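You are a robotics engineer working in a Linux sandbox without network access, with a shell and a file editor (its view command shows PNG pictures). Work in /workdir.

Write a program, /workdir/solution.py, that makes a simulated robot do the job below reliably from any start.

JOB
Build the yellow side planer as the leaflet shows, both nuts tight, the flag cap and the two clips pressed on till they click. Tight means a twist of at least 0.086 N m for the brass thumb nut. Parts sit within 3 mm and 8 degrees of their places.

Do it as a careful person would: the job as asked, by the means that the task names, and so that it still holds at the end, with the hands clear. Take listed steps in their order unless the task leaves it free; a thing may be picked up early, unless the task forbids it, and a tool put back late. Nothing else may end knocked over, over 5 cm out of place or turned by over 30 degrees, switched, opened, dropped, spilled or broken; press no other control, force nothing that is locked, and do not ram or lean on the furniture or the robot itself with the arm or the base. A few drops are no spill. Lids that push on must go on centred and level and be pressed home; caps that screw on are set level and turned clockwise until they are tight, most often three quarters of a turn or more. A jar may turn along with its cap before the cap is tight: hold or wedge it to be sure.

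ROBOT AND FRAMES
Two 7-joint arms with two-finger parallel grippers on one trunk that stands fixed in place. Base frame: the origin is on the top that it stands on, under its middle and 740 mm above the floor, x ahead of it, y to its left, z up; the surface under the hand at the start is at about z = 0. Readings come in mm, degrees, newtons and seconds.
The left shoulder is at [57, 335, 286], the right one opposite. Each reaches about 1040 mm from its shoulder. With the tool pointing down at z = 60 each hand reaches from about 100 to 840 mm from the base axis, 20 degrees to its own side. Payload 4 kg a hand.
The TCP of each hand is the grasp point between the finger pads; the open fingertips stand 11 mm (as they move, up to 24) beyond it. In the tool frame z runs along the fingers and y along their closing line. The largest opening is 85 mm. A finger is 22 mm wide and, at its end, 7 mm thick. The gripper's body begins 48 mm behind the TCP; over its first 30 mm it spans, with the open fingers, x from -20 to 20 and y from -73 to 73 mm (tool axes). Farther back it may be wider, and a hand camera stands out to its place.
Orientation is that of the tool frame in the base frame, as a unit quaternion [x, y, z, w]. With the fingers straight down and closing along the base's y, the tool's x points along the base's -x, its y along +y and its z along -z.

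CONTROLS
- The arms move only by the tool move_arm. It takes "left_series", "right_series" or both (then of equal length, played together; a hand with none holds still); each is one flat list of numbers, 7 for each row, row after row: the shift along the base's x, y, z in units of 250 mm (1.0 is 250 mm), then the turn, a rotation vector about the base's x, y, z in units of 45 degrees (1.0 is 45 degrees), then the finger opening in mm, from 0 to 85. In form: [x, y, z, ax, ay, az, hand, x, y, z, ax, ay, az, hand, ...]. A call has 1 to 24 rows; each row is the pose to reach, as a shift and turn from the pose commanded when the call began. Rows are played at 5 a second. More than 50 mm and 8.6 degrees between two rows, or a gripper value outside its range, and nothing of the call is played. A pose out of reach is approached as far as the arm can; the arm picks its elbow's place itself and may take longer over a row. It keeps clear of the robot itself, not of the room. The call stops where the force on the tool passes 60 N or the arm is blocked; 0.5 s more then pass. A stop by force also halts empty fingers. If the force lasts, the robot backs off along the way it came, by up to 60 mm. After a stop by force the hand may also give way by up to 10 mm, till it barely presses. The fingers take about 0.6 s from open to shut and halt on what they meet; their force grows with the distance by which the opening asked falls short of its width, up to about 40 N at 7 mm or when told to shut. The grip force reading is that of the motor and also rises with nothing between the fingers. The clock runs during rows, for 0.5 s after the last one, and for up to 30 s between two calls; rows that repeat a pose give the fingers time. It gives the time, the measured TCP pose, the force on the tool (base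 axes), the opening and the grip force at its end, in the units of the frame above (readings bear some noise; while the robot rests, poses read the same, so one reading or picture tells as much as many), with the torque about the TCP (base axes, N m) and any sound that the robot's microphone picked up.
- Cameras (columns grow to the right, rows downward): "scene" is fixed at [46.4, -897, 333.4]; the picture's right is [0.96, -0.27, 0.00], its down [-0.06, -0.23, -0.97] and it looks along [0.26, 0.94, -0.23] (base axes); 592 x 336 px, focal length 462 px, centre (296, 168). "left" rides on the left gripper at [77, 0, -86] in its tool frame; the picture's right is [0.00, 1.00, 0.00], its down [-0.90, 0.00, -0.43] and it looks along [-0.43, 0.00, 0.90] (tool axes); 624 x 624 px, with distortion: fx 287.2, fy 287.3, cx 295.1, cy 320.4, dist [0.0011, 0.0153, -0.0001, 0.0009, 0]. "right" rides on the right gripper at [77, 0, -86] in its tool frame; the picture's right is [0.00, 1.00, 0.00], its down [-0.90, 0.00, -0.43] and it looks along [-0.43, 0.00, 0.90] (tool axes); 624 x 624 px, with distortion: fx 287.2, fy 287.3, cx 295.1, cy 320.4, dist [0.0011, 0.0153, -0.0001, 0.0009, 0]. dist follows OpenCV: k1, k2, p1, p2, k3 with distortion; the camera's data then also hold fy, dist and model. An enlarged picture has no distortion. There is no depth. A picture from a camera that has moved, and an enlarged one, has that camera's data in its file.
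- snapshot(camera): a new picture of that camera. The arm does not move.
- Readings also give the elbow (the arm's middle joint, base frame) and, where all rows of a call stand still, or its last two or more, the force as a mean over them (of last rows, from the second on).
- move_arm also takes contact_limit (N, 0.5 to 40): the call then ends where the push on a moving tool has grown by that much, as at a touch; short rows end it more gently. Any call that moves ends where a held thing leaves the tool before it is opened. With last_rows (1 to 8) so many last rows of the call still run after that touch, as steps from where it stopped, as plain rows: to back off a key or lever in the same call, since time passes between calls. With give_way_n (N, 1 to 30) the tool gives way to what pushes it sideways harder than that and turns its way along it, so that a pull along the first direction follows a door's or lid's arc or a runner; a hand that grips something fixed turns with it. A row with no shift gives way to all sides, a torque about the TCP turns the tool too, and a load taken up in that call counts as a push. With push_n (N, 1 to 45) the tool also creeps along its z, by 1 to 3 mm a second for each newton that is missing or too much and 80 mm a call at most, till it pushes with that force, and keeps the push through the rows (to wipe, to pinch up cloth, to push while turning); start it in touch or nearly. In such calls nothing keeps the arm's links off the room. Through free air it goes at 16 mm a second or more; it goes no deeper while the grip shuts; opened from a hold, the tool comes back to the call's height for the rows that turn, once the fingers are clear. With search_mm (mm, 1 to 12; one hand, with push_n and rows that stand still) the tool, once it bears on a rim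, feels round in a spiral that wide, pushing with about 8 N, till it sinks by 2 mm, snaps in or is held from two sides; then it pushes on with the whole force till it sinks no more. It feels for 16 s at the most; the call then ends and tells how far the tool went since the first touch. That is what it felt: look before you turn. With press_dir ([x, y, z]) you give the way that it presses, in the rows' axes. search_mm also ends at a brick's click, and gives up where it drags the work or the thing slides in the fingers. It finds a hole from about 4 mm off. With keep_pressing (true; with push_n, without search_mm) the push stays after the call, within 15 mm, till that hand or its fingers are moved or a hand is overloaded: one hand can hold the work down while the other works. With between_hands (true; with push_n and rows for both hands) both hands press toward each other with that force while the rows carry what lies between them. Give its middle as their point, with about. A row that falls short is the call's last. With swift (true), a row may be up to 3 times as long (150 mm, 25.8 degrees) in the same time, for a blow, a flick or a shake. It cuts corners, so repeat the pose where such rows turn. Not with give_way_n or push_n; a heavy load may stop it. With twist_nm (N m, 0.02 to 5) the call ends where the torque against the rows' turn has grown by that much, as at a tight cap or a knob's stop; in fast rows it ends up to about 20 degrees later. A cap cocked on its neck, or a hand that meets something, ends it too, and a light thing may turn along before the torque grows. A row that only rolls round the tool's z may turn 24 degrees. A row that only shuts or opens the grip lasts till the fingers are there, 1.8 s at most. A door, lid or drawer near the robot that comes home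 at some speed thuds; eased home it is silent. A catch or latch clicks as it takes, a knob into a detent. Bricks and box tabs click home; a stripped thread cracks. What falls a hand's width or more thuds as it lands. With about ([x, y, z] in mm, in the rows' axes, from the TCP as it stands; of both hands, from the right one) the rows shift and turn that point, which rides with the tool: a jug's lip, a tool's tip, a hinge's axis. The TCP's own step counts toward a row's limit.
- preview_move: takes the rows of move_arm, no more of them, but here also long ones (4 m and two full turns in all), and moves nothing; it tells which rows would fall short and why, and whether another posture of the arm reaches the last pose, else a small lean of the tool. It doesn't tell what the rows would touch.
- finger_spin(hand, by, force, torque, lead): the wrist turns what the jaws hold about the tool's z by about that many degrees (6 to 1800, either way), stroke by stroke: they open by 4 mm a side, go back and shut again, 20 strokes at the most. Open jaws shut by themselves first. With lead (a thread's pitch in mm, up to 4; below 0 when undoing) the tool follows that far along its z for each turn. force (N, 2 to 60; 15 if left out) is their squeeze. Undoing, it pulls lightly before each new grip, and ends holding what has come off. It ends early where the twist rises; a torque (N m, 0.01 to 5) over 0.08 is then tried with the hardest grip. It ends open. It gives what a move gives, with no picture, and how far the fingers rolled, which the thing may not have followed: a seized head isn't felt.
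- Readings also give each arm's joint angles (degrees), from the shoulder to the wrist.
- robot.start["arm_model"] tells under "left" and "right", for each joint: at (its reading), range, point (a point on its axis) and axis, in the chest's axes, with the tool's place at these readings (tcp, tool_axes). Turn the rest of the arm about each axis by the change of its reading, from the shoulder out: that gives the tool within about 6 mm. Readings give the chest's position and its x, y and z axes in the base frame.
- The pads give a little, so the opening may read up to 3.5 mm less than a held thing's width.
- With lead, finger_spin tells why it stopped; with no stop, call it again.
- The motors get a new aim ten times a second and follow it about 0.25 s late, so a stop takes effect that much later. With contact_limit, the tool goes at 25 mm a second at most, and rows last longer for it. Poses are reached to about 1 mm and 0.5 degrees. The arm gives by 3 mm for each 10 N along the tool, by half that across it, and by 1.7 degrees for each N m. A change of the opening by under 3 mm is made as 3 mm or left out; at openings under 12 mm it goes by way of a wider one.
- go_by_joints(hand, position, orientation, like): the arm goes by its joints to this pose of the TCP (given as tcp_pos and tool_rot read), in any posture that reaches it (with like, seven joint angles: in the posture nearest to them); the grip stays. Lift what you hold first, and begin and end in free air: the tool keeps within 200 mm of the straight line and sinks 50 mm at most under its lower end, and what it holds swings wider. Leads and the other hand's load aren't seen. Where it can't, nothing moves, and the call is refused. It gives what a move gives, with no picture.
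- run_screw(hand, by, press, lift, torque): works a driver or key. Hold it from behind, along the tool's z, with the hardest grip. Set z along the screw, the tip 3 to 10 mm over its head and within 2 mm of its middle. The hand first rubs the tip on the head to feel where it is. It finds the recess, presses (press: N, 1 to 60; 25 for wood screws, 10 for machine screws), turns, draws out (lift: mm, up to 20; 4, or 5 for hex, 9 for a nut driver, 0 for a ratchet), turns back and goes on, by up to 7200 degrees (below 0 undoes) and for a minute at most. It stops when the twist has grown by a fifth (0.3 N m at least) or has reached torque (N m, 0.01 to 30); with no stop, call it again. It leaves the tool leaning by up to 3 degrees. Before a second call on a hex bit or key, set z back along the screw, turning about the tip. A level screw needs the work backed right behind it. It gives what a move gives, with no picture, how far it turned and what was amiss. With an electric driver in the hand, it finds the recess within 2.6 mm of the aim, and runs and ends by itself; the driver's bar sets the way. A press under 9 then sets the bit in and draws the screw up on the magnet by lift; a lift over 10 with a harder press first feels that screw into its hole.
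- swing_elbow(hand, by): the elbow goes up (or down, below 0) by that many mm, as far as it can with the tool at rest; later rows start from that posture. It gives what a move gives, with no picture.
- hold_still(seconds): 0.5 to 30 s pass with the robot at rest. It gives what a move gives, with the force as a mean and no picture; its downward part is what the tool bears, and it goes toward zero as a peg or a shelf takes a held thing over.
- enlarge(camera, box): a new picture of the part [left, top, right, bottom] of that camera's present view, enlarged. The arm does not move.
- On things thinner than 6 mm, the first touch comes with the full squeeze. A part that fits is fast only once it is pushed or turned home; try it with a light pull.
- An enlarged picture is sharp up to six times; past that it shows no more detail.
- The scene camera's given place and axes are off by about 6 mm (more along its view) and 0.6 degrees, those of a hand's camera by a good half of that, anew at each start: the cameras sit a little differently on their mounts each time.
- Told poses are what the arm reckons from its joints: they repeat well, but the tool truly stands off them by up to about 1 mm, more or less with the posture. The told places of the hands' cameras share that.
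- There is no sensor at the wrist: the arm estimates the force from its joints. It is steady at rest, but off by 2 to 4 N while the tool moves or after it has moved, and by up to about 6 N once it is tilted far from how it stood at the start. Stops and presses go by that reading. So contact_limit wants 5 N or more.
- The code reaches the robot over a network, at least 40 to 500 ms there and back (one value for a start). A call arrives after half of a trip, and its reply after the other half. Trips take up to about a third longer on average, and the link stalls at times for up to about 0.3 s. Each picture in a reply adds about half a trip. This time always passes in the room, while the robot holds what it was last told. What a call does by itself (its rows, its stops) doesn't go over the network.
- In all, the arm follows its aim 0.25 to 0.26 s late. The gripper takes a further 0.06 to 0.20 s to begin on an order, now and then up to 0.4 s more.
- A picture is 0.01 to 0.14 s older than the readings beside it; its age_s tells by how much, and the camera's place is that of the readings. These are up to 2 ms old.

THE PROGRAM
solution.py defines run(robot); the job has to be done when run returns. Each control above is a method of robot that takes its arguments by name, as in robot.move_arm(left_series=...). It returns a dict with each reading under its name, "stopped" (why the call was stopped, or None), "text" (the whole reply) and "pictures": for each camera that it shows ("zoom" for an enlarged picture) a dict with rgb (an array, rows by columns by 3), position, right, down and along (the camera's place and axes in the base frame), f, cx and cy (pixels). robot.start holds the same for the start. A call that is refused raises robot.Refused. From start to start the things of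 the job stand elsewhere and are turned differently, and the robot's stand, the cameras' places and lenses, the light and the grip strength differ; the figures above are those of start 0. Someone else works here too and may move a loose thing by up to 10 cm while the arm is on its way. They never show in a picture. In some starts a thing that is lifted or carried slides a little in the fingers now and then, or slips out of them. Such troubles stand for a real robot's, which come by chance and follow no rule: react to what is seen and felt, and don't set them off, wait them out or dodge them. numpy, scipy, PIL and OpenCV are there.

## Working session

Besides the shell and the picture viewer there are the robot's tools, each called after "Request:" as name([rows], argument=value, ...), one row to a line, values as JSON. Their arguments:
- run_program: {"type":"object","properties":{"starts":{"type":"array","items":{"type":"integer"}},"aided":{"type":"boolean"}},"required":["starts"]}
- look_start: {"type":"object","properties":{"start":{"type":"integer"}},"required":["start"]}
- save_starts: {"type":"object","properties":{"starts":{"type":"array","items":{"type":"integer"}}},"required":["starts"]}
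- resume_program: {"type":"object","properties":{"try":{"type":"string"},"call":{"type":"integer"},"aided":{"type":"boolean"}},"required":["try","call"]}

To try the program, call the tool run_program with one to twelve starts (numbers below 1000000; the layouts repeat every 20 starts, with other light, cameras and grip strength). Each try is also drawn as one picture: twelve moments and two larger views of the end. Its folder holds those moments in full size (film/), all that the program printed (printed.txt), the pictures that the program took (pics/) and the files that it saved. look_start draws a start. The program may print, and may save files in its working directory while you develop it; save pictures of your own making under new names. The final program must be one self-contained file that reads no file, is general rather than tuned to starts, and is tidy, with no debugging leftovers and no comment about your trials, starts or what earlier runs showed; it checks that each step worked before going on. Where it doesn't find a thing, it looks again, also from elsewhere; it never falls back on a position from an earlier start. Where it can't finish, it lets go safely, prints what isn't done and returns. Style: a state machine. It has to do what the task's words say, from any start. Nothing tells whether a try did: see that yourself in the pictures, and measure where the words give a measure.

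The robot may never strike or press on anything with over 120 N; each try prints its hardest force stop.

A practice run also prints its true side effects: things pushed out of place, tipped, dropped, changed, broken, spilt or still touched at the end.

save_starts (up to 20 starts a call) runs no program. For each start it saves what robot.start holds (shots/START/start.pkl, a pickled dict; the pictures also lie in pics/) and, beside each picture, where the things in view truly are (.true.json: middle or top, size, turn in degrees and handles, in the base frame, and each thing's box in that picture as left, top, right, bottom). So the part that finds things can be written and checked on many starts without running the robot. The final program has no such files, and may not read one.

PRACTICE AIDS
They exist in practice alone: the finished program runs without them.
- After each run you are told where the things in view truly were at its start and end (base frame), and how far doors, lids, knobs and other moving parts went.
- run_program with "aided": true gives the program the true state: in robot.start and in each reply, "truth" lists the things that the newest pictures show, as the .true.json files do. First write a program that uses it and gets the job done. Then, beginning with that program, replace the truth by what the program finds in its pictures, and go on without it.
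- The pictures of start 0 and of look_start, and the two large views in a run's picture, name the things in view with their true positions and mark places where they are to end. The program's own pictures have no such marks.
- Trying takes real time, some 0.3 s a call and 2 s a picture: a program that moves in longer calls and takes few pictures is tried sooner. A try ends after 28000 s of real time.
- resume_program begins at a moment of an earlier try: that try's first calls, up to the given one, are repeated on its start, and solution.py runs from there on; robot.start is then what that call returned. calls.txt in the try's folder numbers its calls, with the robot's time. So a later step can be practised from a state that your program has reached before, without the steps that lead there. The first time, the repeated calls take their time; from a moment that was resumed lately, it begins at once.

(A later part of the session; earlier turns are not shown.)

```bash
cd /workdir && cat src/h_see.py src/i_eyes.py
```

```text
# ---------------------------------------------------------------- recognising parts

def covered(view, screens, grown):
    image = np.zeros(view.size[::-1], bool)
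    for shape, T in screens:
        image |= view.mask(shape, T, grown)
    return image


def blanks(view, colour):
    """The view's screens, less those on which a part of that colour would show as it lies on them."""
    grounds = [BOARD] if colour == HULL.colour else [BOARD, HULL.shape, COVER.shape]
    return [(shape, T) for shape, T in view.screens if shape not in grounds]


def look_alikes(kind):
    return [other for other in PARTS if HUES[other.colour] == HUES[kind.colour]]


@dataclass(eq=False)
class Sighting:
    thing: Thing
    support: float      # by the edges
    fill: float         # the share of its silhouette that has its hue
    seen: float         # the share of its upper half that nothing hides
    worth: float        # against rivals for the same patch

    @property
    def sure(self):
        return self.support > 0.5 and self.fill > 0.3 and self.seen > 0.6 and self.worth > 1.25

    @property
    def firm(self):
        return self.sure and self.support > 0.6 and self.worth > 1.65


class Patch:
    """What a view shows in one hue, within reach (mm) of a point."""

    SPILL = 0.25        # what a silhouette loses for a pixel of another hue

    def __init__(self, view, kinds, near, reach):
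        self.view, self.kinds, self.near, self.reach = view, kinds, near, reach
        self.size = max(kind.painted.size for kind in kinds)
        self.coarse = view.shrunk(view.pixel_size(near) / min(self.size / 45, min(k.painted.size for k in kinds) / 18))
        self.gain = self.coarse.likeness(kinds[0].colour) - self.SPILL
        self.gain[covered(self.coarse, blanks(view, kinds[0].colour), 0.5)] = 0.0

    def laid(self, kind, T, level):
        """The pose with that turn in which the part lies on the level and shows at the patch's point."""
        T = raised(T, level - kind.shape.lowest(T))
        middle = apply(T, kind.painted.middle)
        return shift(*self.view.at_height(self.view.project(self.near)[0], middle[2]) - middle) @ T

    def align(self, kind, T):
        """How much of the hue the part's silhouette takes in at best, and its pose, shifted level to there."""
        view, middle = self.coarse, apply(T, kind.painted.middle)
        mask = view.mask(kind.painted, T).astype(np.uint8)
        left, top, width, height = cv2.boundingRect(mask)
        if not width:
            return -np.inf, T
        gains = cv2.matchTemplate(self.gain, np.float32(mask[top:top + height, left:left + width]), cv2.TM_CCORR)
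        pixels = np.indices(gains.shape)[::-1].transpose(1, 2, 0) - (left, top) + view.project(middle)[0]
        gains[np.linalg.norm(pixels - view.project(self.near)[0], axis=2) * view.pixel_size(self.near) > self.reach] = -np.inf
        best = np.unravel_index(gains.argmax(), gains.shape)
        return float(gains[best]), shift(*view.at_height(pixels[best], middle[2]) - middle) @ T

    def ways_to_lie(self, kind, rest, relief):
        """The few poses, with their gains, in which the part in that rest fits the patch best."""
        levels = relief.levels(self.near, self.reach + self.size / 2)
        step = min(15, 750 / kind.shape.size)
        yaws = np.arange(0, 360 / kind.symmetry if abs(rest[2, 2]) > 0.5 else 360, step)
        found = []
        for _, T in unlike([self.align(kind, self.laid(kind, turn(EZ, yaw) @ rest, levels[0])) for yaw in yaws]):
            for level in levels:
                way = self.align(kind, self.laid(kind, T, level))
                for by in np.array([1.0, 0.6, 0.3]) * step:
                    rested = relief.settle(kind, way[1], level)
                    way = max((self.align(kind, nudged(rested, np.r_[0, 0, 0, EZ * by * k])) for k in (0, -1, 1)), key=lambda way: way[0])
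                found.append(way)
        return unlike(found)

    def judge(self, kind, T, scale, oddness=0.0):
        """The sighting of a part that is fitted to the view's edges from that pose."""
        play = 1 + kind.shape.size / 25
        sigma = (2 * play, 2 * play) + ((1.5, 4, 4) if kind.askew(T) else (0.4, 0.5, 0.5)) + (8,)
        return self.rate(kind, fit_shape(kind.shape, T, [self.view], sigma, play, kind.plain), scale, oddness)

    def rate(self, kind, fit, scale, oddness):
        mask = self.coarse.mask(kind.painted, fit.pose) & (self.gain != 0)
        gain, area = self.gain[mask].sum(), max(1, mask.sum())
        shade = self.coarse.colours[kind.colour][mask].sum() / max(1.0, gain + self.SPILL * area)
        worth = fit.support + gain / scale + 0.4 * shade - oddness
        paint = apply(fit.pose, kind.painted.skin())
        seen = self.view.sees(paint[paint[:, 2] >= paint[:, 2].mean()]).mean()
        return Sighting(Thing(kind, kind.usual(fit.pose)), fit.support, gain / area + self.SPILL, seen, worth)

    def scale(self, kind, T):
        """The gain of a silhouette that is full of the hue."""
        return (1 - self.SPILL) * max(1, self.coarse.mask(kind.painted, T).sum())

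    def recognise(self, relief, guesses=()):
        """The best sighting of a part that lies on the relief, or hangs at the pose of one of the guesses."""
        ways = [(gain, kind, T, 0.03 * rank) for kind in self.kinds for rank, rest in enumerate(kind.rests)
                for gain, T in self.ways_to_lie(kind, rest, relief)]
        most, kind, T, _ = max(ways, key=lambda way: way[0])
        scale = self.scale(kind, T)
        sightings = [self.judge(guess.kind, guess.pose, scale, -0.06) for guess in guesses]
        for gain, kind, T, oddness in ways:
            if gain >= most - 0.3 * scale:
                sighting = self.judge(kind, T, scale, oddness)
                rested = Thing(kind, relief.settle(kind, sighting.thing.pose, kind.shape.lowest(sighting.thing.pose)))
                sighting.worth -= 0.015 * min(20.0, np.linalg.norm(rested.skin - sighting.thing.skin, axis=1).mean())
                sightings.append(sighting)
        return max(sightings, key=lambda sighting: sighting.worth)


class Pair:
    """Patches of one part in views from two places. They tell its depth, so it is found however it leans."""

    def __init__(self, patches, thing):
        self.patches, self.kind, self.near = patches, thing.kind, apply(thing.pose, thing.kind.painted.middle)
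        self.scales = [patch.scale(thing.kind, thing.pose) for patch in patches]

    def align(self, T):
        """The gain of the part in that turn, and its pose, shifted to where its best places in both views meet."""
        total, across, pulls = 0.0, np.zeros((3, 3)), np.zeros(3)
        for patch, scale in zip(self.patches, self.scales):
            gain, aligned = patch.align(self.kind, T)
            point = apply(aligned, self.kind.painted.middle)
            ray = unit(point - patch.view.eye)
            flat = np.eye(3) - 0.999 * np.outer(ray, ray)
            total, across, pulls = total + gain / scale, across + flat, pulls + flat @ point
        return total, shift(*np.linalg.solve(across, pulls) - apply(T, self.kind.painted.middle)) @ T

    def climb(self, T):
        """The pose, near that one, in which the part's silhouettes fit best."""
        for by in np.array([12, 12, 6, 3]) * min(1.0, 70 / self.kind.shape.size):
            middle = shift(*apply(T, self.kind.painted.middle))
            tries = [nudged(middle, np.r_[0, 0, 0, axis]) @ inv(middle) @ T for axis in by * np.r_[np.zeros((1, 3)), np.eye(3), -np.eye(3)]]
            T = max(map(self.align, tries), key=lambda way: way[0])[1]
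        return T

    def judge(self, T, sigma, oddness):
        kind = self.kind
        fit = fit_shape(kind.shape, T, [patch.view for patch in self.patches], sigma, 1 + kind.shape.size / 25, kind.plain)
        sightings = [patch.rate(kind, fit, scale, oddness) for patch, scale in zip(self.patches, self.scales)]
        best = max(sightings, key=lambda sighting: sighting.seen)
        best.worth = np.mean([sighting.worth for sighting in sightings])
        return best

    def recognise(self, guesses):
        """The best sighting, from the guessed poses or, of a small part, from any turn."""
        kind, free = self.kind, (3, 3, 4, 8, 8, 8)
        ups = [point for z in np.linspace(-1, 1, 9) for point in ring(0, 0, np.sin(z * np.pi / 2), np.cos(z * np.pi / 2), int(16.5 - 15 * z * z))]
        turns = [pose(swing(EZ, up)) @ turn(EZ, spin) for up in ups for spin in range(0, 360 // kind.symmetry, 30)]
        ways = [self.align(shift(*self.near) @ T @ shift(*-kind.painted.middle)) for T in turns if kind.shape.size < 90]
        starts = [T for _, T in unlike([(gain, kind.usual(T)) for gain, T in ways], 6)]
        sightings = [self.judge(T, (2, 2, 0.4, 0.5, 0.5, 6), -0.08) for T in guesses if not kind.askew(T)]
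        sightings += [self.judge(start, free, -0.04) for T in guesses for start in (T, self.climb(T))]
        sightings += [self.judge(self.climb(T), free, 0.0) for T in starts]
        return max(sightings, key=lambda sighting: sighting.worth)


def unlike(ways, count=4):
    """The best of some (gain, pose) pairs, leaving out those that are much like a better one."""
    kept = []
    for gain, T in sorted(ways, key=lambda way: -way[0]):
        steps = [step_between(T, other) for _, other in kept]
        if len(kept) < count and all(abs(step[2]) > 4 or np.linalg.norm(step[3:]) > 35 for step in steps):
            kept.append((gain, T))
    return kept


# ---------------------------------------------------------------- getting about, and looking for things

class Crew:
    """Moves empty hands about: one arm works while the other stays out of its way."""

    def __init__(self, planner):
        self.planner = planner

    def rise(self, arm):
        top = self.planner.above(arm, arm.joints, arm.aim)[0]
        if top is not arm.aim:
            with contextlib.suppress(Shortfall):
                arm.move(top, step=40)

    def park(self, arm):
        joints = parked(arm)
        if np.abs(arm.joints - joints).max() > 10:
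            self.rise(arm)
            arm.go_by_joints(arm.chain.forward(joints)[0], joints)

    def travel(self, arm, tool, joints):
        """Takes the hand, by way of a point high above it, to a pose with those joints."""
        for other in self.planner.arms:
            if other is not arm:
                self.park(other)
        top, joints = self.planner.above(arm, joints, tool)
        self.rise(arm)
        if not self.planner.passable(arm, arm.joints, joints):
            self.park(arm)
        arm.go_by_joints(top, joints)

    def hover(self, arm, tool):
        """Takes the open hand to a pose in free air. Tells whether the arm reaches it."""
        joints = next(self.planner.postures(arm, tool, self.planner.world.pillars()), None)
        if joints is not None:
            self.travel(arm, tool, joints)
            if np.linalg.norm(step_between(arm.aim, tool)) > 1 or arm.opening < 85:
                arm.opening = 85.0
                arm.move(tool, tool)
        return joints is not None


def looking_down(x, y, z, yaw=0.0):
    return shift(x, y, z) @ turn(EZ, yaw) @ UPSIDE_DOWN


LOOKOUTS = [(0, looking_down(285, 150, 394)), (1, looking_down(285, -280, 394)),
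            (0, looking_down(400, 330, 394)), (1, looking_down(400, -450, 394)),
            (0, looking_down(370, 0, 250)), (1, looking_down(370, -150, 250)),
            (0, looking_down(330, 60, 350, -90)), (1, looking_down(330, -190, 350, 90)),
            (0, looking_down(330, 330, 300, 90)), (1, looking_down(330, -420, 300, -90))]
WORK_AREA = Shape([box((30, 680), (-650, 540), (0, 1))])
PART_HEIGHT = 22.0
JIG_PLAY = [(0, 0, 0), (2.5, 0, 0), (-2.5, 0, 0), (0, 3, 0), (0, -3, 0), (0, 0, 1.5), (0, 0, -1.5), (0, 6, 0), (0, -6, 0)]


def blobs(view, likeness, least, most):
    """The outlines, at a part's usual height, of the patches with an area (square mm) in that range; the largest first."""
    found = []
    for contour in cv2.findContours(np.uint8(likeness > 0.5), cv2.RETR_EXTERNAL, cv2.CHAIN_APPROX_NONE)[0]:
        outline = view.at_height(contour[:, 0], PART_HEIGHT)
        area = (cv2.contourArea(contour) + len(contour) / 2) * view.pixel_size(outline.mean(axis=0)) ** 2
        if least < area < most:
            found.append((area, outline))
    return [outline for _, outline in sorted(found, key=lambda blob: -blob[0])]


def is_central(view, point):
    return abs(view.project(point)[0][0] - view.centre[0]) < 0.7 * view.f


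def shows(view, free, thing):
    """Whether a wide view shows the thing's hue all over its place."""
    mask = view.mask(thing.kind.painted, thing.pose)
    return is_central(view, thing.middle) and mask.any() and free[mask].all() and view.likeness(thing.kind.colour)[mask].mean() > 0.6


class Eyes:
    """Finds the hull and the parts with the hands' cameras, and keeps the world up to date."""

    def __init__(self, crew):
        self.crew = crew
        self.arms, self.world = crew.planner.arms, crew.planner.world
        self.doubts = []            # things that a close look did not bear out
        self.worths = {}            # of the sightings by which things are known
        trunk = [(arm.chain.shoulder[:2], 54, 330) for arm in self.arms] + [((0, 0), 85, 200)]
        self.trunk = Shape([lathe([(radius, 0), (radius, top)], *at, 12) for at, radius, top in trunk])

    def look(self, arm, points=None, border=6.0, without=None):
        view = arm.look(points, border)
        view.screens += self.world.screens(without)
        return view

    def lookouts(self):
        """Takes the arms in turn to the lookouts; yields the arm that stands at one."""
        for side, tool in LOOKOUTS:
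            if self.crew.hover(self.arms[side], tool):
                yield self.arms[side]

    def identify(self, arm, outline, kinds, relief, guesses=()):
        """The best sighting for a blob, from an enlarged picture of it."""
        near = (outline.min(axis=0) + outline.max(axis=0)) / 2
        reach = np.linalg.norm(outline - near, axis=1).max() / 2 + 6
        size = max(kind.shape.size for kind in kinds)
        view = self.look(arm, outline, 12 + max(0.0, size - 2 * reach) * (0.6 if kinds[0] is not FLAG else 1.1))
        guesses = [guess for guess in guesses if guess.kind in kinds and np.linalg.norm(guess.middle - near) < size + 20]
        return Patch(view, kinds, near, reach).recognise(relief, guesses)

    def find_hull(self):
        for arm in self.lookouts():
            view = arm.look()
            for outline in blobs(view, view.likeness(HULL.colour), 12000, 40000):
                sighting = self.identify(arm, outline, [HULL], Relief())
                if sighting.support > 0.7 and sighting.seen > 0.9:
                    return sighting.thing.pose
        raise Setback("the hull is not to be seen")

    def calibrate(self, arm):
        """Finds where the arm's camera sits, by its own fingers and the level hull. Returns the hull's pose as this arm tells it."""
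        hull = self.world.hull.pose
        tool = looking_down(*hull[:2, 3], 150)
        if not self.crew.hover(arm, tool):
            raise Setback(f"the {arm.name} arm does not reach over the hull")
        hand = hand_shape(round(arm.width, 1))
        seen = arm.look(np.vstack([self.world.hull.skin] + [apply(tool, solid.corners) for solid in hand.solids[:2]]), 10)
        mount = arm.mount
        for reach in (6.0, 1.5, 1.0):
            fingers = fit_shape(hand, np.eye(4), [View(seen.picture, mount)], (8, 8, 8, 0.01, 0.01, 0.5), reach)
            mount = inv(fingers.pose) @ mount
            view = View(seen.picture, seen.tool @ mount, seen.screens)
            fit = fit_shape(HULL.shape, hull, [view], (8, 8, 8, 1, 1, 1), reach)
            hull = fit.pose
            if reach > 1:
                mount = pose(seen.tool[:3, :3].T @ swing(hull[:3, 2], EZ) @ view.camera[:3, :3], mount[:3, 3])
        if min(fingers.support, fit.support) < 0.5:
            raise Setback(f"the {arm.name} camera shows its fingers or the hull too poorly")
        arm.mount = mount
        return levelled(hull)

    def survey(self):
        """Looks for all the parts that are still needed, from one lookout after another until none is missing.

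        Faint sightings count only where no lookout gives a better one.
        """
        world = self.world
        remembered = [thing for thing in world.loose if not self.doubted(thing)]
        world.loose, faint = [], []
        for count, arm in enumerate(self.lookouts()):
            view = arm.look()
            view.screens += [(self.trunk, np.eye(4)), (LEAFLET, world.board)]
            free = view.mask(WORK_AREA, np.eye(4)) & ~covered(view, view.screens, 6)
            if count < 2:
                arm.wood = view.wood = np.median(view.tones[free & view.mask(BOARD, world.board)], axis=0)
                self.find_clutter(view, keep=count > 0)
                world.loose += [thing for thing in remembered if self.is_wanted(thing) and shows(view, free, thing)]
            for kinds in dict.fromkeys(tuple(look_alikes(kind)) for kind in PARTS):
                faint += self.sweep(arm, view, free, kinds, thorough=count >= 2)
            if count and not self.unfound():
                break
        for sighting in sorted(faint, key=lambda sighting: 0.4 * self.doubted(sighting.thing) - sighting.worth):
            if self.is_wanted(sighting.thing):
                world.loose.append(sighting.thing)

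    def doubted(self, thing):
        return sum(other.kind is thing.kind and np.linalg.norm(other.middle - thing.middle) < 10 for other in self.doubts)

    def unfound(self):
        """How many parts of each kind are still needed and not known to lie anywhere."""
        world = self.world
        return collections.Counter(step.kind for step in world.todo) - collections.Counter(thing.kind for thing in world.loose)

    def has_room(self, thing):
        """Whether the thing lies on the table, where no known one does."""
        overlaps = [(other.kind.shape.gap(apply(inv(other.pose), thing.skin)) < 1).mean() for other in self.world.loose]
        return max(overlaps, default=0) < 0.3 and WORK_AREA.gap(thing.middle[None] * (1, 1, 0))[0] < 1

    def is_wanted(self, thing):
        return thing.kind in self.unfound() and self.has_room(thing)

    def find_clutter(self, view, keep):
        """Takes what is large and teal for a heap of cloth."""
        teal = cv2.GaussianBlur(view.colours["teal"], (0, 0), 2) * ~covered(view, view.screens, 0)
        heaps = [view.at_height(view.project(outline)[0], 10) for outline in blobs(view, teal, 4000, 150000)]
        self.world.clutter = (self.world.clutter if keep else []) + [
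            Pillar(np.vstack([heap[::8] + 25 * EZ, (heap[::8] + heap.mean(axis=0)) / 2 + 120 * EZ])) for heap in heaps]

    def sweep(self, arm, view, free, kinds, thorough):
        """Adds to the world what lies in the blobs of one hue that nothing known explains. Returns the faint sightings."""
        world, colour, faint, passed = self.world, kinds[0].colour, [], []
        sizes = [kind.painted.size for kind in kinds]
        guesses = [Thing(step.kind, raised(world.seat(step), by)) for step in world.todo
                   if step.kind is world.todo[0].kind for by in (0, step.kind.engages / 2)]
        see_through = colour != "yellow" and (thorough or colour != "brass")        # shade on yellow looks like brass
        while len(passed) < 6 and any(kind in self.unfound() for kind in kinds):
            known = [(t.kind.shape, t.pose) for t in world.things() if not (see_through and t.kind.colour == "yellow")]
            likeness = view.likeness(colour) * (free & ~covered(view, known, 2.5))
            fresh = [outline for outline in blobs(view, likeness, 0.1 * min(sizes) ** 2, 2.5 * max(sizes) ** 2)
                     if (thorough or is_central(view, outline.mean(axis=0)))
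                     and all(np.linalg.norm(outline.mean(axis=0) - point) > 6 for point in passed)]
            if not fresh:
                break
            sighting = self.identify(arm, fresh[0], kinds, Relief(world), guesses)
            if not self.adopt(sighting):
                passed.append(fresh[0].mean(axis=0))
                faint += [sighting] if sighting.sure else []
        return faint

    def adopt(self, sighting):
        """Takes a firm sighting into the world, if need be in place of a much poorer one of its kind. Tells whether it did."""
        thing, loose = sighting.thing, self.world.loose
        if not sighting.firm or self.doubted(thing) or not self.has_room(thing):
            return False
        if thing.kind not in self.unfound():
            poorer = [other for other in loose if other.kind is thing.kind and self.worths.get(other, np.inf) < sighting.worth - 0.2]
            if not poorer:
                return False
            loose.remove(min(poorer, key=self.worths.get))
        loose.append(thing)
        self.worths[thing] = sighting.worth
        return True

    def confirm(self, arm, thing):
        """The loose thing as a close look shows it, or None. Where one view leaves doubt, a second one is taken."""
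        def patch():
            return Patch(self.look(arm, thing.skin, 18, thing), [thing.kind], apply(thing.pose, thing.kind.painted.middle), reach=10)

        first, stand = patch(), arm.aim
        sighting = first.recognise(Relief(self.world, without=thing), [thing])
        doubt = sighting.support < 0.62 or thing.kind.askew(sighting.thing.pose) or self.doubted(thing)
        if doubt and sighting.fill > 0.3 and self.step_aside(arm, thing):
            pair = Pair([first, patch()], sighting.thing)
            arm.move(stand)
            sighting = pair.recognise([thing.pose, sighting.thing.pose])
        return sighting.thing if sighting.sure or min(sighting.support, sighting.seen) > 0.8 else None

    def step_aside(self, arm, thing):
        """Shifts the hand to where it sees the thing from another side. Tells whether there was room for that."""
        def merit(tool):
            view = View(arm.lens, tool @ arm.mount, [(hand_shape(round(arm.width, 1)), tool)] + self.world.screens(thing))
            parallax = angle_between(view.eye - thing.middle, (arm.tool @ arm.mount)[:3, 3] - thing.middle)
            return view.sees(thing.skin).mean() * min(parallax, 22)

        pillars = self.world.pillars()
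        for tool in sorted((shift(*offset) @ arm.aim for offset in ring(0, 0, 15, 65, 8)), key=merit, reverse=True)[:5]:
            poses = line(arm.aim, tool, 25, 5)
            clear = all(hand_room(pillars, raised(T, -10), arm.opening) > 3 for T in poses)
            if clear and self.crew.planner.glide(arm, arm.joints, poses, pillars) is not None:
                arm.follow(poses + [tool])
                return True
        return False

    def in_hand(self, arm, kind, held):
        """The fit of a held part in the tool's frame. It may have slid down the pads, or swung between them."""
        shape = kind.shape.squashed(held[1, :3], arm.width) if kind.soft else kind.shape
        view = self.look(arm, apply(arm.tool @ held, shape.skin()), 9)
        hanging = view.tool @ pose(swing(EZ, view.tool[2, :3] * (-1, 0, -1)))
        view, start = view.within(hanging), inv(hanging) @ view.tool @ held
        fit = fit_shape(shape, start, [view], (0.6, 0.4, 0.6, 0.7, 1.5, 0.7), 1.5)
        if fit.support < 0.8 or np.linalg.norm(step_between(start, fit.pose) / (1, 1, 1, 3, 3, 3)) > 1.2:
            pinch, by = apply(view.tool, (0, 0, fingertip(arm.width) - 5)), min(12.0, 500 / shape.size)
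            starts = [shift(*pinch + (0, 0, down)) @ turn(EY, by * k) @ shift(*-pinch) @ start
                      for down in (0, 5) for k in (0, -1, 1, -2, 2, -3, 3)]
            fits = [fit] + [fit_shape(shape, T, [view], (1.5, 0.5, 5, 1.5, 10, 1.5), 3.5) for T in starts]
            moved = [np.linalg.norm(apply(f.pose, shape.skin()) - apply(start, shape.skin()), axis=1).mean() for f in fits]
            fit = fits[np.argmax([f.support - 0.025 * min(by, 4.0) for f, by in zip(fits, moved)])]
        return Fit(inv(view.tool) @ fit.pose, fit.support, fit.count)

    def base(self, arm, screens=()):
        """The hull's pose as this arm tells it from where it stands, by the cover once that is on."""
        world = self.world
        thing = next((thing for thing in world.built.values() if thing.kind is COVER), world.hull)
        view = arm.look(thing.skin)
        view.screens += [(t.kind.shape, t.pose) for t in world.things(thing) if t is not world.hull] + [(BLOCKS, world.board), *screens]
        fits = []
        for x, y, yaw in JIG_PLAY:
            start = nudged(thing.pose, np.r_[x, y, 0, 0, 0, yaw])
            fits.append(fit_shape(IN_JIG[thing.kind], start, [view], (2.5, 2.5, 1.5, 0.3, 0.3, 1), 2.5))
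            if fits[0].support > 0.93:
                break
        fit = max(fits, key=lambda fit: fit.support + 0.02 * (fit is fits[0]))
        if fit.support < 0.6 or fit.count < 50:
            raise Setback("the hull is not seen where it was")
        T = fit.pose @ inv(thing.pose) @ world.hull.pose
        world.set_hull(levelled(raised(T, BOARD_TOP - T[2, 3])))
        return T

    def near_seat(self, arm, kind, seat, without=None):
        """The part as it is seen on its seat or caught just above it, or None."""
        view = self.look(arm, apply(seat, kind.shape.skin()), 12, without)
        fit = fit_shape(kind.shape, seat, [view], (0.7, 0.7, 3, 2, 2, 2), 2.5)
        if fit.support < 0.88 and kind.drops:
            tilt, middle = min(25.0, 400 / kind.shape.size), shift(*apply(seat, kind.shape.middle))
            starts = [nudged(middle, np.r_[EZ * kind.engages / 2, axis]) @ inv(middle) @ seat
                      for axis in [np.zeros(3), *ring(0, 0, 0, tilt, 6), *ring(0, 0, 0, 2 * tilt, 10)]]
            rival = max((fit_shape(kind.shape, T, [view], (3, 3, 2, tilt / 2, tilt / 2, 2), 3.0) for T in starts), key=lambda f: f.support)
            fit = rival if rival.support > fit.support + 0.03 else fit
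        return Thing(kind, fit.pose) if fit.support > 0.65 else None


def is_home(thing, seat):
    """Whether a part that was seen near its seat is on it."""
    if thing is None:
        return False
    gap = step_between(seat, thing.pose)
    return max(*np.abs(gap[:3]), thing.kind.height(thing.pose, seat)) < 3.5 and np.linalg.norm(gap[3:]) < 9
```

```bash
cd /workdir && cat dev/debug.py dev/dbg2.py dev/exp13.py dev/ls.sh dev/lg.sh; grep -n "== flag cap\|PRESS" runs/028_start99/log.txt | head -20
```

```text
# ======== dev only
import pickle, time, traceback
np.set_printoptions(precision=1, suppress=True, linewidth=200)
DBG = dict(n=0, pic=0, fit=0, on=True)
_call = Link.call
STD = ('left_', 'right_', 'chest', 'time', 'left joints', 'right joints')
def _logged(self, control, **kw):
    DBG['n'] += 1; t0 = time.time()
    r = _call(self, control, **kw)
    h = kw.get('hand') or kw.get('camera') or ('left' if 'left_series' in kw else 'right')
    if 'left_tcp_pos' in r:
        opt = {k: v for k, v in kw.items() if k not in ('left_series', 'right_series', 'hand', 'position', 'orientation', 'like')}
        extra = [l for l in r['text'].split('\n') if l and not l.startswith(STD)]
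        rows = len(kw.get(h + '_series', [])) // 7
        print(f"  #{DBG['n']} t{r['time']:.0f} {control[:6]}{rows or ''} {h[0]} {opt or ''} p{np.array(r[h+'_tcp_pos'])} F{np.array(r[h+'_ft_force'])} M{r[h+'_moment']} w{r[h+'_grip_width']} g{r[h+'_finger_force']}",
              (f"dq{np.array(r[h+'_joint angles'])-kw['like']}" if 'like' in kw else ''), ' | '.join(extra))
    return r
Link.call = _logged
_look = Arm.look
def _look2(self, *a, **k):
    v = _look(self, *a, **k); DBG['pic'] += 1; v.tag = DBG['n']
    cv2.imwrite(f'v{v.tag:04d}.png', v.picture['rgb'][..., ::-1])
    pickle.dump(dict(f=v.f, cx=v.centre[0], cy=v.centre[1], camera=v.camera, tool=v.tool, width=self.width, arm=self.name, joints=self.joints, wood=v.wood), open(f'v{v.tag:04d}.pk', 'wb'))
    return v
Arm.look = _look2
def overlay(view, items, name):
    im = (255 * (view.picture['rgb'][..., ::-1] / 255.) ** .6).astype(np.uint8)
    for sh, T in items:
        P, n, o = edge_points(sh, T, view); u = view.project(apply(T, P))[0]
        for a, oo in zip(u, o): cv2.circle(im, tuple(np.round(a * 8).astype(int)), 8, (0, 0, 255) if oo else (255, 0, 0), -1, cv2.LINE_AA, 3)
    cv2.putText(im, name, (4, 18), 0, .6, (255, 255, 255), 2)
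    cv2.imwrite(f'o{view.tag:04d}_{name.split()[0]}.jpg', im)

# ======== dev only: tracing of the job
def _wrap(cls, name, fn):
    orig = getattr(cls, name)
    def w(self, *a, **k):
        t0 = time.process_time(); r = orig(self, *a, **k); fn(self, r, time.process_time() - t0, *a, **k); return r
    setattr(cls, name, w)
_views = []
_look3 = Arm.look
def _look4(self, *a, **k):
    v = _look3(self, *a, **k); _views[:] = [v]; return v
Arm.look = _look4
def _td(t): return f"{t.kind.name[:10]}{t.middle} up{t.pose[2,:3]}"
def _sd(s): return f"{_td(s.thing)} s{s.support:.2f} f{s.fill:.2f} v{s.seen:.2f} w{s.worth:.2f}{'' if s.sure else ' UNSURE'}"
def _ov(items, name):
    try: overlay(_views[0], items, name)
    except Exception as e: print('overlay', e)
def _identify(self, r, dt, arm, outline, *a, **k):
    print(f"   id#{DBG['n']} {_sd(r)} {dt:.1f}s"); _ov([(r.thing.kind.shape, r.thing.pose)], 'id')
_wrap(Eyes, 'identify', _identify)
_recs = []
_wrap(Patch, 'recognise', lambda self, r, *a, **k: _recs.append(r))
def _pair(self, r, dt, guesses): print(f"   single {_sd(_recs[-1])} -> pair {dt:.1f}s"); _recs.append(r)
_wrap(Pair, 'recognise', _pair)
def _confirm(self, r, dt, arm, thing):
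    r = _recs[-1]
    print(f"   confirm#{DBG['n']} {_sd(r)} d{step_between(thing.pose, r.thing.pose)}"); _ov([(r.thing.kind.shape, r.thing.pose)], 'pre')
_wrap(Eyes, 'confirm', _confirm)
def _inhand(self, r, dt, arm, kind, held):
    print(f"   inhand#{DBG['n']} d{step_between(held, r.pose)} s{r.support:.2f} n{r.count} w{arm.width} {dt:.1f}s"); _ov([(_fits[-1][0], _views[0].tool @ r.pose)], 'hand')
_wrap(Eyes, 'in_hand', _inhand)
_fit = fit_shape; _fits = []
def fit_shape(shape, expected, view, *a, **k):
    r = _fit(shape, expected, view, *a, **k); _fits.append((shape, expected, r)); del _fits[:-40]; return r
def _base(self, r, dt, *a, **k):
    L = [x for x in _fits if x[0] in IN_JIG.values()]; sh, e, f0 = L[0]; f = max((x[2] for x in L), key=lambda f: f.support + .02 * (f is f0)); _fits.clear()
    print(f"   base#{DBG['n']} d{step_between(e, f.pose)} s{f.support:.2f}/{f0.support:.2f} n{f.count}"); _ov([(sh, f.pose)], 'base')
_wrap(Eyes, 'base', _base)
def _atseat(self, r, dt, arm, kind, seat, *a, **k):
    ok = is_home(r, seat); f0 = next(x[2] for x in _fits[::-1] if x[1] is seat); r = next((x[2] for x in _fits if r and x[2].pose is r.pose), f0)
    print(f"   seat#{DBG['n']} {'' if ok else 'BAD '}{kind.name[:10]} d{step_between(seat, r.pose)} s{r.support:.2f}/{f0.support:.2f} n{r.count}"); _ov([(kind.shape, r.pose)], 'seat')
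_wrap(Eyes, 'near_seat', _atseat)
_wrap(Eyes, 'calibrate', lambda self, r, dt, arm: print('   cal', arm.name, step_between(arm.NOMINAL_MOUNT, arm.mount), r[:3, 3], f'yaw {yaw_of(r):.2f} s{_fits[-2][2].support:.2f} {_fits[-1][2].support:.2f}'))
_wrap(Eyes, 'survey', lambda self, r, dt: print('   surveyed; missing', {k.name: n for k, n in self.unfound().items()}, 'clutter', len(self.world.clutter)))
def _chosen(self, p, dt, things, step, barred):
    if not p: print('== NO PLAN', step.kind.name, f'{dt:.0f}s'); return
    print(f"== {_td(p.thing)} {p.arm.name[0]} c{p.cost:.1f} lean {lean(p.thing.pose @ p.grip.taking):.0f}/{lean(p.goal.pose @ p.grip.tool):.0f} w{p.grip.width:.0f}/{p.opening:.0f} g{p.grip.cost:.1f}",
          '' if p.goal.step else f'VIA {p.goal.pose[:3,3]} up{p.goal.pose[2,:3]}', 'skew' if np.abs(p.grip.tool - p.grip.taking).max() > .01 else '', f'{dt:.0f}s')
_wrap(Planner, 'choose', _chosen)
_wrap(Job, 'lower', lambda self, r, dt, goal, early: print(f"   lower#{DBG['n']} {'ok' if r else 'MISS'} h{self.plan.thing.kind.height(self.plan.arm.tool @ self.held, self.seat):.1f} e{early:.0f}"))
_wrap(Arm, 'feel', lambda self, r, dt, goal, *a, **k: print(f"   feel#{DBG['n']} {'hit' if r else 'free'} d{step_between(goal, self.tool)} F{self.reading('ft_force')}"))
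_KS = PARTS + [HULL]
def _save(job, state):
    w, p = job.world, job.plan
    th = lambda t: (_KS.index(t.kind), t.pose)
    d = dict(state=state, arms=[(a.mount, a.wood, a.offset, a.aim, a.opening) for a in job.arms], board=w.board, hull=w.hull and w.hull.pose,
             seats={STEPS.index(s): T for s, T in w.seats.items()}, loose=[th(t) for t in w.loose], clutter=[p_.corners for p_ in w.clutter],
             held=job.held, seat=job.seat, calibrated=job.calibrated, n=DBG['n'], inspected=[(s and STEPS.index(s), n) for s, n in job.inspections.items()],
             plan=p and (job.arms.index(p.arm), th(p.thing), w.loose.index(p.thing) if p.thing in w.loose else None, (p.grip.tool, p.grip.taking, p.grip.width), (p.goal.pose, p.goal.step and STEPS.index(p.goal.step)), p.opening, p.joints))
    pickle.dump(d, open(f"s{DBG['n']:04d}_{state}.pk", 'wb'))
def _load(job, d):
    w = job.world; th = lambda e: Thing(_KS[e[0]], e[1])
    for a, e in zip(job.arms, d['arms']): a.mount, a.wood, a.offset, a.aim, a.opening = e
    w.seats = {STEPS[k]: T for k, T in d['seats'].items()}; w.set_board(d['board']); w.set_hull(d['hull'])
    w.loose = [th(e) for e in d['loose']]; w.clutter = [Pillar(c) for c in d['clutter']]
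    job.held, job.seat, job.calibrated = d['held'], d['seat'], d['calibrated']; DBG['n'] = d['n']; job.inspections.update({s if s is None else STEPS[s]: n for s, n in d['inspected']})
    if d['plan']:
        a, t, k, g, go, o, j = d['plan']
        job.plan = Plan(job.arms[a], th(t) if k is None else w.loose[k], Grip(*g), Goal(go[0], None if go[1] is None else STEPS[go[1]]), o, j, 0)
    return State[d['state']]
def _stated(name):
    orig = getattr(Job, name.lower())
    def w(self):
        _save(self, name); print(f"[{name} #{DBG['n']} t{self.link.readings['time']:.0f}]")
        try: return orig(self)
        except MISREADINGS: print(traceback.format_exc()); raise
    setattr(Job, name.lower(), w)
for _s in State:
    if _s is not State.END: _stated(_s.name)
RESUME = None; PATIENCE = 4
def run(robot):
    import builtins, sys, io
    log = open('log.txt', 'w'); real = sys.stdout; sys.stdout = log
    t0 = time.time()
    try:
        if RESUME:
            s0 = pickle.load(open(RESUME.rsplit('/', 1)[0] + '/start0.pk', 'rb'))
            robot.start.update(s0)
            job = Job(robot); job.run(_load(job, pickle.load(open(RESUME, 'rb'))))
        else:
            pickle.dump({k: robot.start[k] for k in ('arm_model', 'pictures', 'chest position')}, open('start0.pk', 'wb'))
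            Job(robot).run()
    except Exception:
        traceback.print_exc(file=log)
    finally:
        sys.stdout = real; log.close()
    import re
    L = open('log.txt').read().split('\n')
    for l in L:
        if re.match(r'[A-Z_]+: |Not done|The planer|\w*Error|== NO', l): print(l[:160])
    print(f"calls {DBG['n']} pics {DBG['pic']} real {time.time() - t0:.0f}s cpu {time.process_time():.0f}s")
_run13 = run
def run(robot):
    global RESUME
    if robot.start['time'] > 1: RESUME = '/workdir/runs/025_start73/s0171_CHOOSE.pk'
    _run13(robot)
#!/bin/bash
# dev/ls.sh run 'from-pattern' lines
sed -n "/$2/,\$p" /workdir/runs/$1/log.txt | sed 's/; the commanded pose.*//; s/: the force on the tool changed.*//; s/ M\[[^]]*\]//; s/move_a/m/; s/{.contact_limit.: \([0-9]*\).0}/c\1/; s/  */ /g' | grep -v "go_by_.*dq\[[^]]*\] *$\| m[0-9]* [lr] p.*g[0-9.]* *$" | cut -c1-${4:-170} | head -${3:-60}
#!/bin/bash
# dev/lg.sh 014_start0 [all]
f=$(ls -d /workdir/runs/$1*)/log.txt
if [ -z "$2" ]; then sed 's/; the commanded pose.*//' $f | grep -v -E '^  #[0-9]+ .* g[0-9.]+ (dq\[.*\])? ?( ?stopped in row [0-9]+ \([a-z]+ hand\): the force on the tool changed by as much as was asked)?$' | cut -c1-260; else sed 's/; the commanded pose.*//' $f | cut -c1-300; fi
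487:== flag cap[ 157.7 -201.1    6. ] up[ 0. -0.  1.] l c0.8 lean 0/0 w14/26 g0.2   1s
511:[PRESS #371 t1062]
529:PRESS: the flag cap did not click
545:== flag cap[ 157.2 -201.4    6. ] up[ 0. -0.  1.] l c0.9 lean 0/0 w14/26 g0.2   1s
566:[PRESS #409 t1118]
584:PRESS: the flag cap did not click
```

```bash
cd /workdir && sed -n 500,545p runs/028_start99/log.txt | cut -c1-230; echo; for s in 82 86 89 91 92 97 98 83; do echo "--- $s"; awk '/^\[PRESS/{p=1} /^\[(RELEASE|INSERT|RECOVER)/{p=0} p' runs/028_start$s/log.txt | sed -E 's/.*p\[ *[-0-9.]+ +[-0-9.]+ +([-0-9.]+) *\] F\[ *[-0-9.]+ +[-0-9.]+ +([-0-9.]+) *\].* g([0-9.]+) *(.{0,28}).*/\1:\2 \4/' | tr '\n' ' ' | sed 's/\[PRESS/\n[PRESS/g; s/  */ /g' | cut -c1-330; echo; done
```

```text
[CARRY #364 t1053]
   inhand#365 d[ 0.3  0.1  0.5  0.  -0.4 -0. ] s0.96 n106 w13.5 0.1s
  #366 t1057 move_a13 l  p[337.1 -59.5 108.4] F[0.1 1.7 1.3] M[-0.29, -0.02, 0.02] w13.5 g33.5  
[INSERT #366 t1057]
   base#367 d[ 0.9 -0.4 -0.7 -0.   0.   0.1] s0.99/0.99 n220
   inhand#368 d[-0.1  0.   0.2  0.  -0.1 -0. ] s0.96 n107 w13.5 0.1s
  #369 t1059 move_a3 l  p[337.5 -59.8  96.5] F[-0.1  1.9  0.6] M[-0.39, 0.07, 0.2] w13.5 g33.9  
  #370 t1062 move_a6 l {'contact_limit': 8.0} p[338.  -59.9  84. ] F[1.  1.  1.6] M[-0.1, 0.26, 0.11] w13.5 g33.2  stopped in row 6 (left hand): the force on the tool changed by as much as was asked; the commanded pose now lies on
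   feel#370 hit d[ 0.1 -0.2  4.  -0.  -0.   0.2] F[1.  1.  1.6]
   inhand#371 d[-0.1  0.   0.1 -0.   0.1 -0. ] s0.95 n107 w13.5 0.1s
   lower#371 ok h1.4 e0
[PRESS #371 t1062]
  #372 t1064 move_a3 l  p[337.9 -60.   83.9] F[0.2 2.  4.8] M[-0.12, 0.25, 0.11] w13.5 g34.3  
  #373 t1065 move_a3 l  p[338.  -60.   83.8] F[-1.1  3.6 11. ] M[-0.09, 0.29, 0.11] w13.5 g34.0  
  #374 t1066 move_a3 l  p[338.  -60.   83.8] F[-1.9  4.4 15.4] M[-0.03, 0.33, 0.11] w13.5 g34.0  
  #375 t1068 move_a3 l  p[338.  -60.1  83.6] F[-3.3  5.8 21.1] M[-0.01, 0.35, 0.11] w13.5 g33.5  
  #376 t1069 move_a3 l  p[337.9 -60.2  82.8] F[-4.   6.5 23.8] M[-0.01, 0.23, 0.11] w13.5 g33.6  
  #377 t1071 move_a3 l  p[338.3 -60.5  81.6] F[-3.6  5.3 24.6] M[0.02, 0.14, -0.01] w13.2 g33.7  
  #378 t1072 move_a3 l  p[338.  -61.2  79.1] F[-2.8  4.9 24.5] M[0.1, 0.21, 0.11] w13.2 g33.8  
  #379 t1073 move_a3 l  p[338.2 -61.3  76.5] F[-2.4  4.  24.8] M[-0.2, 0.28, 0.15] w13.2 g34.0  
  #380 t1075 move_a3 l  p[338.2 -61.3  76.5] F[-3.5  5.5 29.9] M[-0.15, 0.27, 0.15] w13.2 g33.6  
  #381 t1076 move_a3 l  p[338.3 -61.3  76.5] F[-4.1  6.5 33.8] M[-0.11, 0.31, 0.15] w13.2 g34.5  
  #382 t1078 move_a3 l  p[338.3 -61.4  76.4] F[-5.3  8.1 39.9] M[-0.08, 0.35, 0.14] w13.2 g33.7  
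  #383 t1079 move_a3 l  p[338.3 -61.4  76.4] F[-6.2  9.  44. ] M[-0.04, 0.36, 0.15] w13.2 g34.0  
  #384 t1080 move_a3 l  p[338.4 -61.4  76.3] F[-7.5 10.4 50.1] M[0.01, 0.36, 0.14] w13.2 g34.0  
  #385 t1082 move_a3 l  p[338.4 -61.5  76.2] F[-8.  11.4 54.1] M[0.03, 0.42, 0.14] w13.2 g33.6  
  #386 t1084 move_a6 l  p[337.8 -60.9  77.1] F[ 1.7 -1.   2.9] M[-0.29, 0.08, 0.15] w13.2 g33.6  
  #387 t1087 move_a9 l {'contact_limit': 8.0} p[337.7 -59.8 100.5] F[1.6 2.2 0.5] M[-0.4, 0.19, 0.01] w13.2 g34.2  
   feel#387 free d[-0.2 -0.1  0.3  0.1 -0.1 -0. ] F[1.6 2.2 0.5]
PRESS: the flag cap did not click
[INSERT #387 t1087]
   base#388 d[-0.5  0.8 -0.9 -0.   0.   0.2] s0.99/0.99 n205
   inhand#389 d[ 1.   0.  -6.9 -0.   0.4  0. ] s0.95 n106 w13.2 0.7s
INSERT: the flag cap did not go on; it is taken anew
[CARRY #389 t1087]
   inhand#390 d[ 0.1 -0.  -0.1 -0.  -0.  -0. ] s0.96 n106 w13.2 0.1s
  #391 t1092 move_a14 l  p[ 157.2 -202.3   37.9] F[-0.9  2.1  0.4] M[-0.17, -0.12, 0.03] w13.2 g33.8  
[SET_ASIDE #391 t1092]
   inhand#392 d[ 0.1 -0.  -0.1 -0.  -0.   0. ] s0.99 n106 w13.2 0.1s
  #393 t1094 move_a1 l  p[ 157.3 -202.7   32.8] F[-0.3  1.4 -0.1] M[-0.35, -0.18, 0.14] w13.2 g34.2  
  #394 t1095 move_a2 l {'contact_limit': 6.0} p[ 156.8 -202.6   27.6] F[0.  1.6 0.2] M[-0.26, -0.02, 0.13] w13.2 g33.8  
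   feel#394 free d[-0.2 -0.2  0.3  0.1  0.1  0.1] F[0.  1.6 0.2]
  #395 t1096 move_a1 l  p[ 156.8 -202.6   27.5] F[-0.2  1.3  0.1] M[-0.22, -0.05, 0.13] w21.2 g0.0  
  #396 t1098 move_a3 l  p[ 156.5 -202.6   72.3] F[0.7 2.  0.3] M[-0.24, 0.31, -0.03] w21.2 g0.1  
[CHOOSE #396 t1098]
== flag cap[ 157.2 -201.4    6. ] up[ 0. -0.  1.] l c0.9 lean 0/0 w14/26 g0.2   1s

--- 82

[PRESS #605 t2191] 84.4:1.8 84.3:6.9 84.2:11.4 83.1:14.7 heard: snap 83.1:-0.1 
[PRESS #630 t2247] 122.9:5.7 122.7:11.8 122.5:16.1 121.6:20.3 heard: snap 121.7:3.6 
[PRESS #672 t2339] 96.6:6.5 96.5:11.2 96.3:15.8 95.1:21.6 heard: snap 95.3:4.3 

--- 86

[PRESS #426 t1067] 84.6:4.4 84.5:10. 84.4:13.5 83.4:18.9 heard: snap 83.5:4.6 
[PRESS #469 t1142] 132.5:5.5 132.4:9.5 132.2:13.8 131.3:20.1 heard: snap 131.5:2.1 
[PRESS #501 t1210] 96.8:4. 96.5:8.7 96.3:13.2 95.6:18. heard: snap 95.8:-0.2 

--- 89

[PRESS #441 t1280] 84.6:4. 84.5:10.6 84.5:14.9 84.4:21.3 83.4:23.9 heard: snap 83.4:2.5 
[PRESS #473 t1342] 123.9:4. 123.9:10.8 123.8:15.2 123.7:21.8 123.6:26.1 123.5:32. 123.4:36.1 123.1:42. 122.9:43.5 122.7:44.7 122.5:46.2 122.2:47.1 121.6:48.2 121.1:49.1 121.6:3.2 124.1:-4.4 stopped in row 5 (left hand) feel#489 hit d[ -0.8 -0.6 -20.5 0.4 0.5 -0.3] F[-5.5 -1.3 -4.4] 
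[PRESS #528 t1435] 96.7:11.1 96.6:15.2 95.7:19.3 heard: snap 95.9:-1. 

--- 91

[PRESS #530 t1419] 84.5:4.2 84.4:10.7 84.3:14.5 83.4:19.2 heard: snap 83.4:2.4 
[PRESS #556 t1465] 123.6:4.8 123.4:10.8 123.1:14.7 122.9:20.2 121.9:23.5 heard: snap 122.2:5.2 
[PRESS #600 t1552] 97.1:8.5 96.9:12.9 96.8:17.4 96.6:24. 95.9:28.1 heard: snap 96.2:5.7 

--- 92

[PRESS #384 t1069] 83.9:5.6 83.8:11.7 82.9:14.4 heard: snap 82.9:4.6 
[PRESS #427 t1143] 124.7:7.6 124.5:11.8 124.5:15.9 124.3:20.2 123.7:25.8 heard: snap 123.9:3.9 
[PRESS #477 t1257] 96.9:11.1 heard: snap 97.:1.8 

--- 97

[PRESS #425 t1116] 83.8:4.7 83.7:10.3 83.6:14.3 83.5:20.4 82.8:23.4 80.7:24.5 heard: snap 80.7:3.5 
[PRESS #487 t1243] 124.1:8.1 123.9:12.5 123.7:17. 122.9:22.5 heard: snap 123.1:7.5 
[PRESS #528 t1305] 94.6:6.9 94.5:11.3 94.3:14.3 94.:19.7 93.4:22.4 heard: snap 93.8:1.8 

--- 98

[PRESS #365 t909] 85.:5.4 84.9:11.3 84.8:15.2 83.8:19.6 heard: snap 83.8:4. 
[PRESS #391 t960] 122.2:12.6 121.5:17.7 heard: snap 121.7:2. 
[PRESS #434 t1038] 94.8:15.6 93.8:20.6 heard: snap 94.:6.2 

--- 83

[PRESS #433 t1206] 84.5:13.5 83.2:16.6 81.6:17.3 79.:18.7 76.5:18.4 76.4:22.7 76.4:26.9 76.4:33.1 76.3:37.2 76.2:43.1 76.2:47.5 76.1:53.5 77.3:4. stops so far: 1, the hardest 77.3:3.8 stops so far: 1, the hardest 100.3:-1.4 stops so far: 1, the hardest feel#448 free d[ 0.4 0.2 -1. 0.1 -0. -0.1] F[-0.4 -1.5 -1.4] PRESS: the flag 
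```

```bash
cd /workdir && grep -n "== red clip" runs/028_start96/log.txt; dev/ls.sh 028_start96 '== red clip' 50 200; grep -n "heard" runs/028_start89/log.txt | cut -c1-200
```

```text
571:== red clip[ 147.8 -239.5    7.2] up[-1.  0. -0.] l c6.3 lean 19/20 w42/47 g4.0 VIA [384.8 120.1  25.9] up[-1.  0.  0.] skew 6s
601:== red clip[ 162.7 -253.7   24.8] up[-1.  0. -0.] r c4.2 lean 37/53 w15/39 g0.2   0s
610:== red clip[ 158.6 -248.5   11.5] up[-1.  -0.   0.1] l c6.5 lean 22/30 w16/28 g3.1 VIA [366.7 109.7  25.9] up[-1.  0.  0.] skew 9s
621:== red clip[ 155.9 -248.6    6.5] up[-1.  0. -0.] l c7.8 lean 21/20 w16/28 g3.4 VIA [366.7 109.7  25.9] up[-1.  0.  0.] skew 10s
642:== red clip[ 163.3 -253.3   24.8] up[-1.  0.  0.] r c4.2 lean 37/53 w15/39 g0.2   0s
== red clip[ 147.8 -239.5 7.2] up[-1. 0. -0.] l c6.3 lean 19/20 w42/47 g4.0 VIA [384.8 120.1 25.9] up[-1. 0. 0.] skew 6s
[APPROACH #420 t1147]
 confirm#424 red clip[ 147. -240.7 7.3] up[-1. 0. -0.] s0.95 f0.71 v0.90 w2.08 d[-0.6 -1.2 0.1 -0.1 -0. -0.6]
[GRASP #424 t1160]
 #426 t1165 m9 l c10 p[ 145.8 -238.4 28.4] F[0.1 1. 1.4] w50.4 g0.0 
 feel#426 free d[-0.3 0.3 -0.2 0.1 0. 0. ] F[0.1 1. 1.4]
GRASP: the fingers did not shut on the red clip
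[RECOVER #428 t1169]
[SURVEY #428 t1169]
 id#437 red clip[ 160.4 -249.3 24.8] up[-1. 0. 0.] s0.50 f0.91 v1.00 w1.73 0.9s
 id#438 blue clip[ 257.3 -516.2 24.9] up[-1. -0. 0.] s0.91 f0.87 v1.00 w2.13 0.7s
 id#445 red clip[ 162.7 -253.7 24.8] up[-1. 0. -0.] s0.65 f0.93 v0.91 w1.94 0.9s
 surveyed; missing {} clutter 1
[CHOOSE #445 t1242]
== red clip[ 162.7 -253.7 24.8] up[-1. 0. -0.] r c4.2 lean 37/53 w15/39 g0.2 0s
[APPROACH #445 t1242]
 single red clip[ 159.3 -250. 24.8] up[-1. 0. -0.] s0.48 f0.83 v1.00 w1.70 UNSURE -> pair 1.6s
 confirm#451 red clip[ 158.6 -248.5 11.5] up[-1. -0. 0.1] s0.83 f0.93 v0.81 w2.06 d[ -3.8 5.1 -16.4 -3.5 -7.7 -0. ]
[CHOOSE #451 t1268]
== red clip[ 158.6 -248.5 11.5] up[-1. -0. 0.1] l c6.5 lean 22/30 w16/28 g3.1 VIA [366.7 109.7 25.9] up[-1. 0. 0.] skew 9s
[APPROACH #451 t1268]
 single red clip[ 158.2 -249. 10.4] up[-1. -0. 0.1] s0.89 f0.85 v0.74 w1.98 -> pair 1.5s
 confirm#459 red clip[ 155.9 -248.6 6.5] up[-1. 0. -0.] s0.93 f0.94 v0.64 w2.21 d[-3. -0.2 -1.6 5.4 8.1 0.8]
[CHOOSE #459 t1301]
== red clip[ 155.9 -248.6 6.5] up[-1. 0. -0.] l c7.8 lean 21/20 w16/28 g3.4 VIA [366.7 109.7 25.9] up[-1. 0. 0.] skew 10s
[APPROACH #459 t1301]
 confirm#461 red clip[ 156. -248.5 6.6] up[-1. 0. -0.] s0.98 f0.84 v0.59 w2.07 UNSURE d[0.1 0. 0. 0. 0. 0.1]
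APPROACH: the red clip is not where it was seen
[RECOVER #461 t1314]
[SURVEY #461 t1314]
 id#470 red clip[ 160.4 -249.3 24.9] up[-1. 0. 0.] s0.51 f0.90 v1.00 w1.69 0.8s
 id#477 red clip[ 163.3 -253.3 24.8] up[-1. 0. 0.] s0.64 f0.93 v0.91 w1.95 0.8s
 surveyed; missing {} clutter 1
[CHOOSE #477 t1388]
== red clip[ 163.3 -253.3 24.8] up[-1. 0. 0.] r c4.2 lean 37/53 w15/39 g0.2 0s
[APPROACH #477 t1388]
 single red clip[ 156. -248.1 21.1] up[-0.8 0.1 0.6] s0.55 f0.93 v1.00 w1.71 -> pair 1.4s
 confirm#483 red clip[ 158.8 -248.6 12.3] up[-1. 0. 0.1] s0.81 f0.95 v0.82 w2.25 d[ -4.3 4.5 -15.7 -2.8 -8. 0.2]
[FINISH #483 t1413]
Not done: red clip, blue clip
595:  #446 t1287 move_a3 r  p[338.5  -8.6  83.4] F[-4.2 -4.7 23.9] M[-0.13, 0.44, -0.03] w14.1 g44.9  heard: snap
631:  #472 t1342 move_a1 l {'push_n': 12, 'search_mm': 4, 'press_dir': [0, 0, -1]} p[364.4  79.3 123.9] F[-4.3 -1.9 -0.3] M[0.12, -0.52, -0.09] w15.2 g44.9  the left tool went since the first touch: [
713:  #531 t1439 move_a3 r  p[362.6 -61.5  95.7] F[ 4.5 -4.2 19.3] M[0.01, 1.24, -0.22] w14.8 g44.5  heard: snap
```

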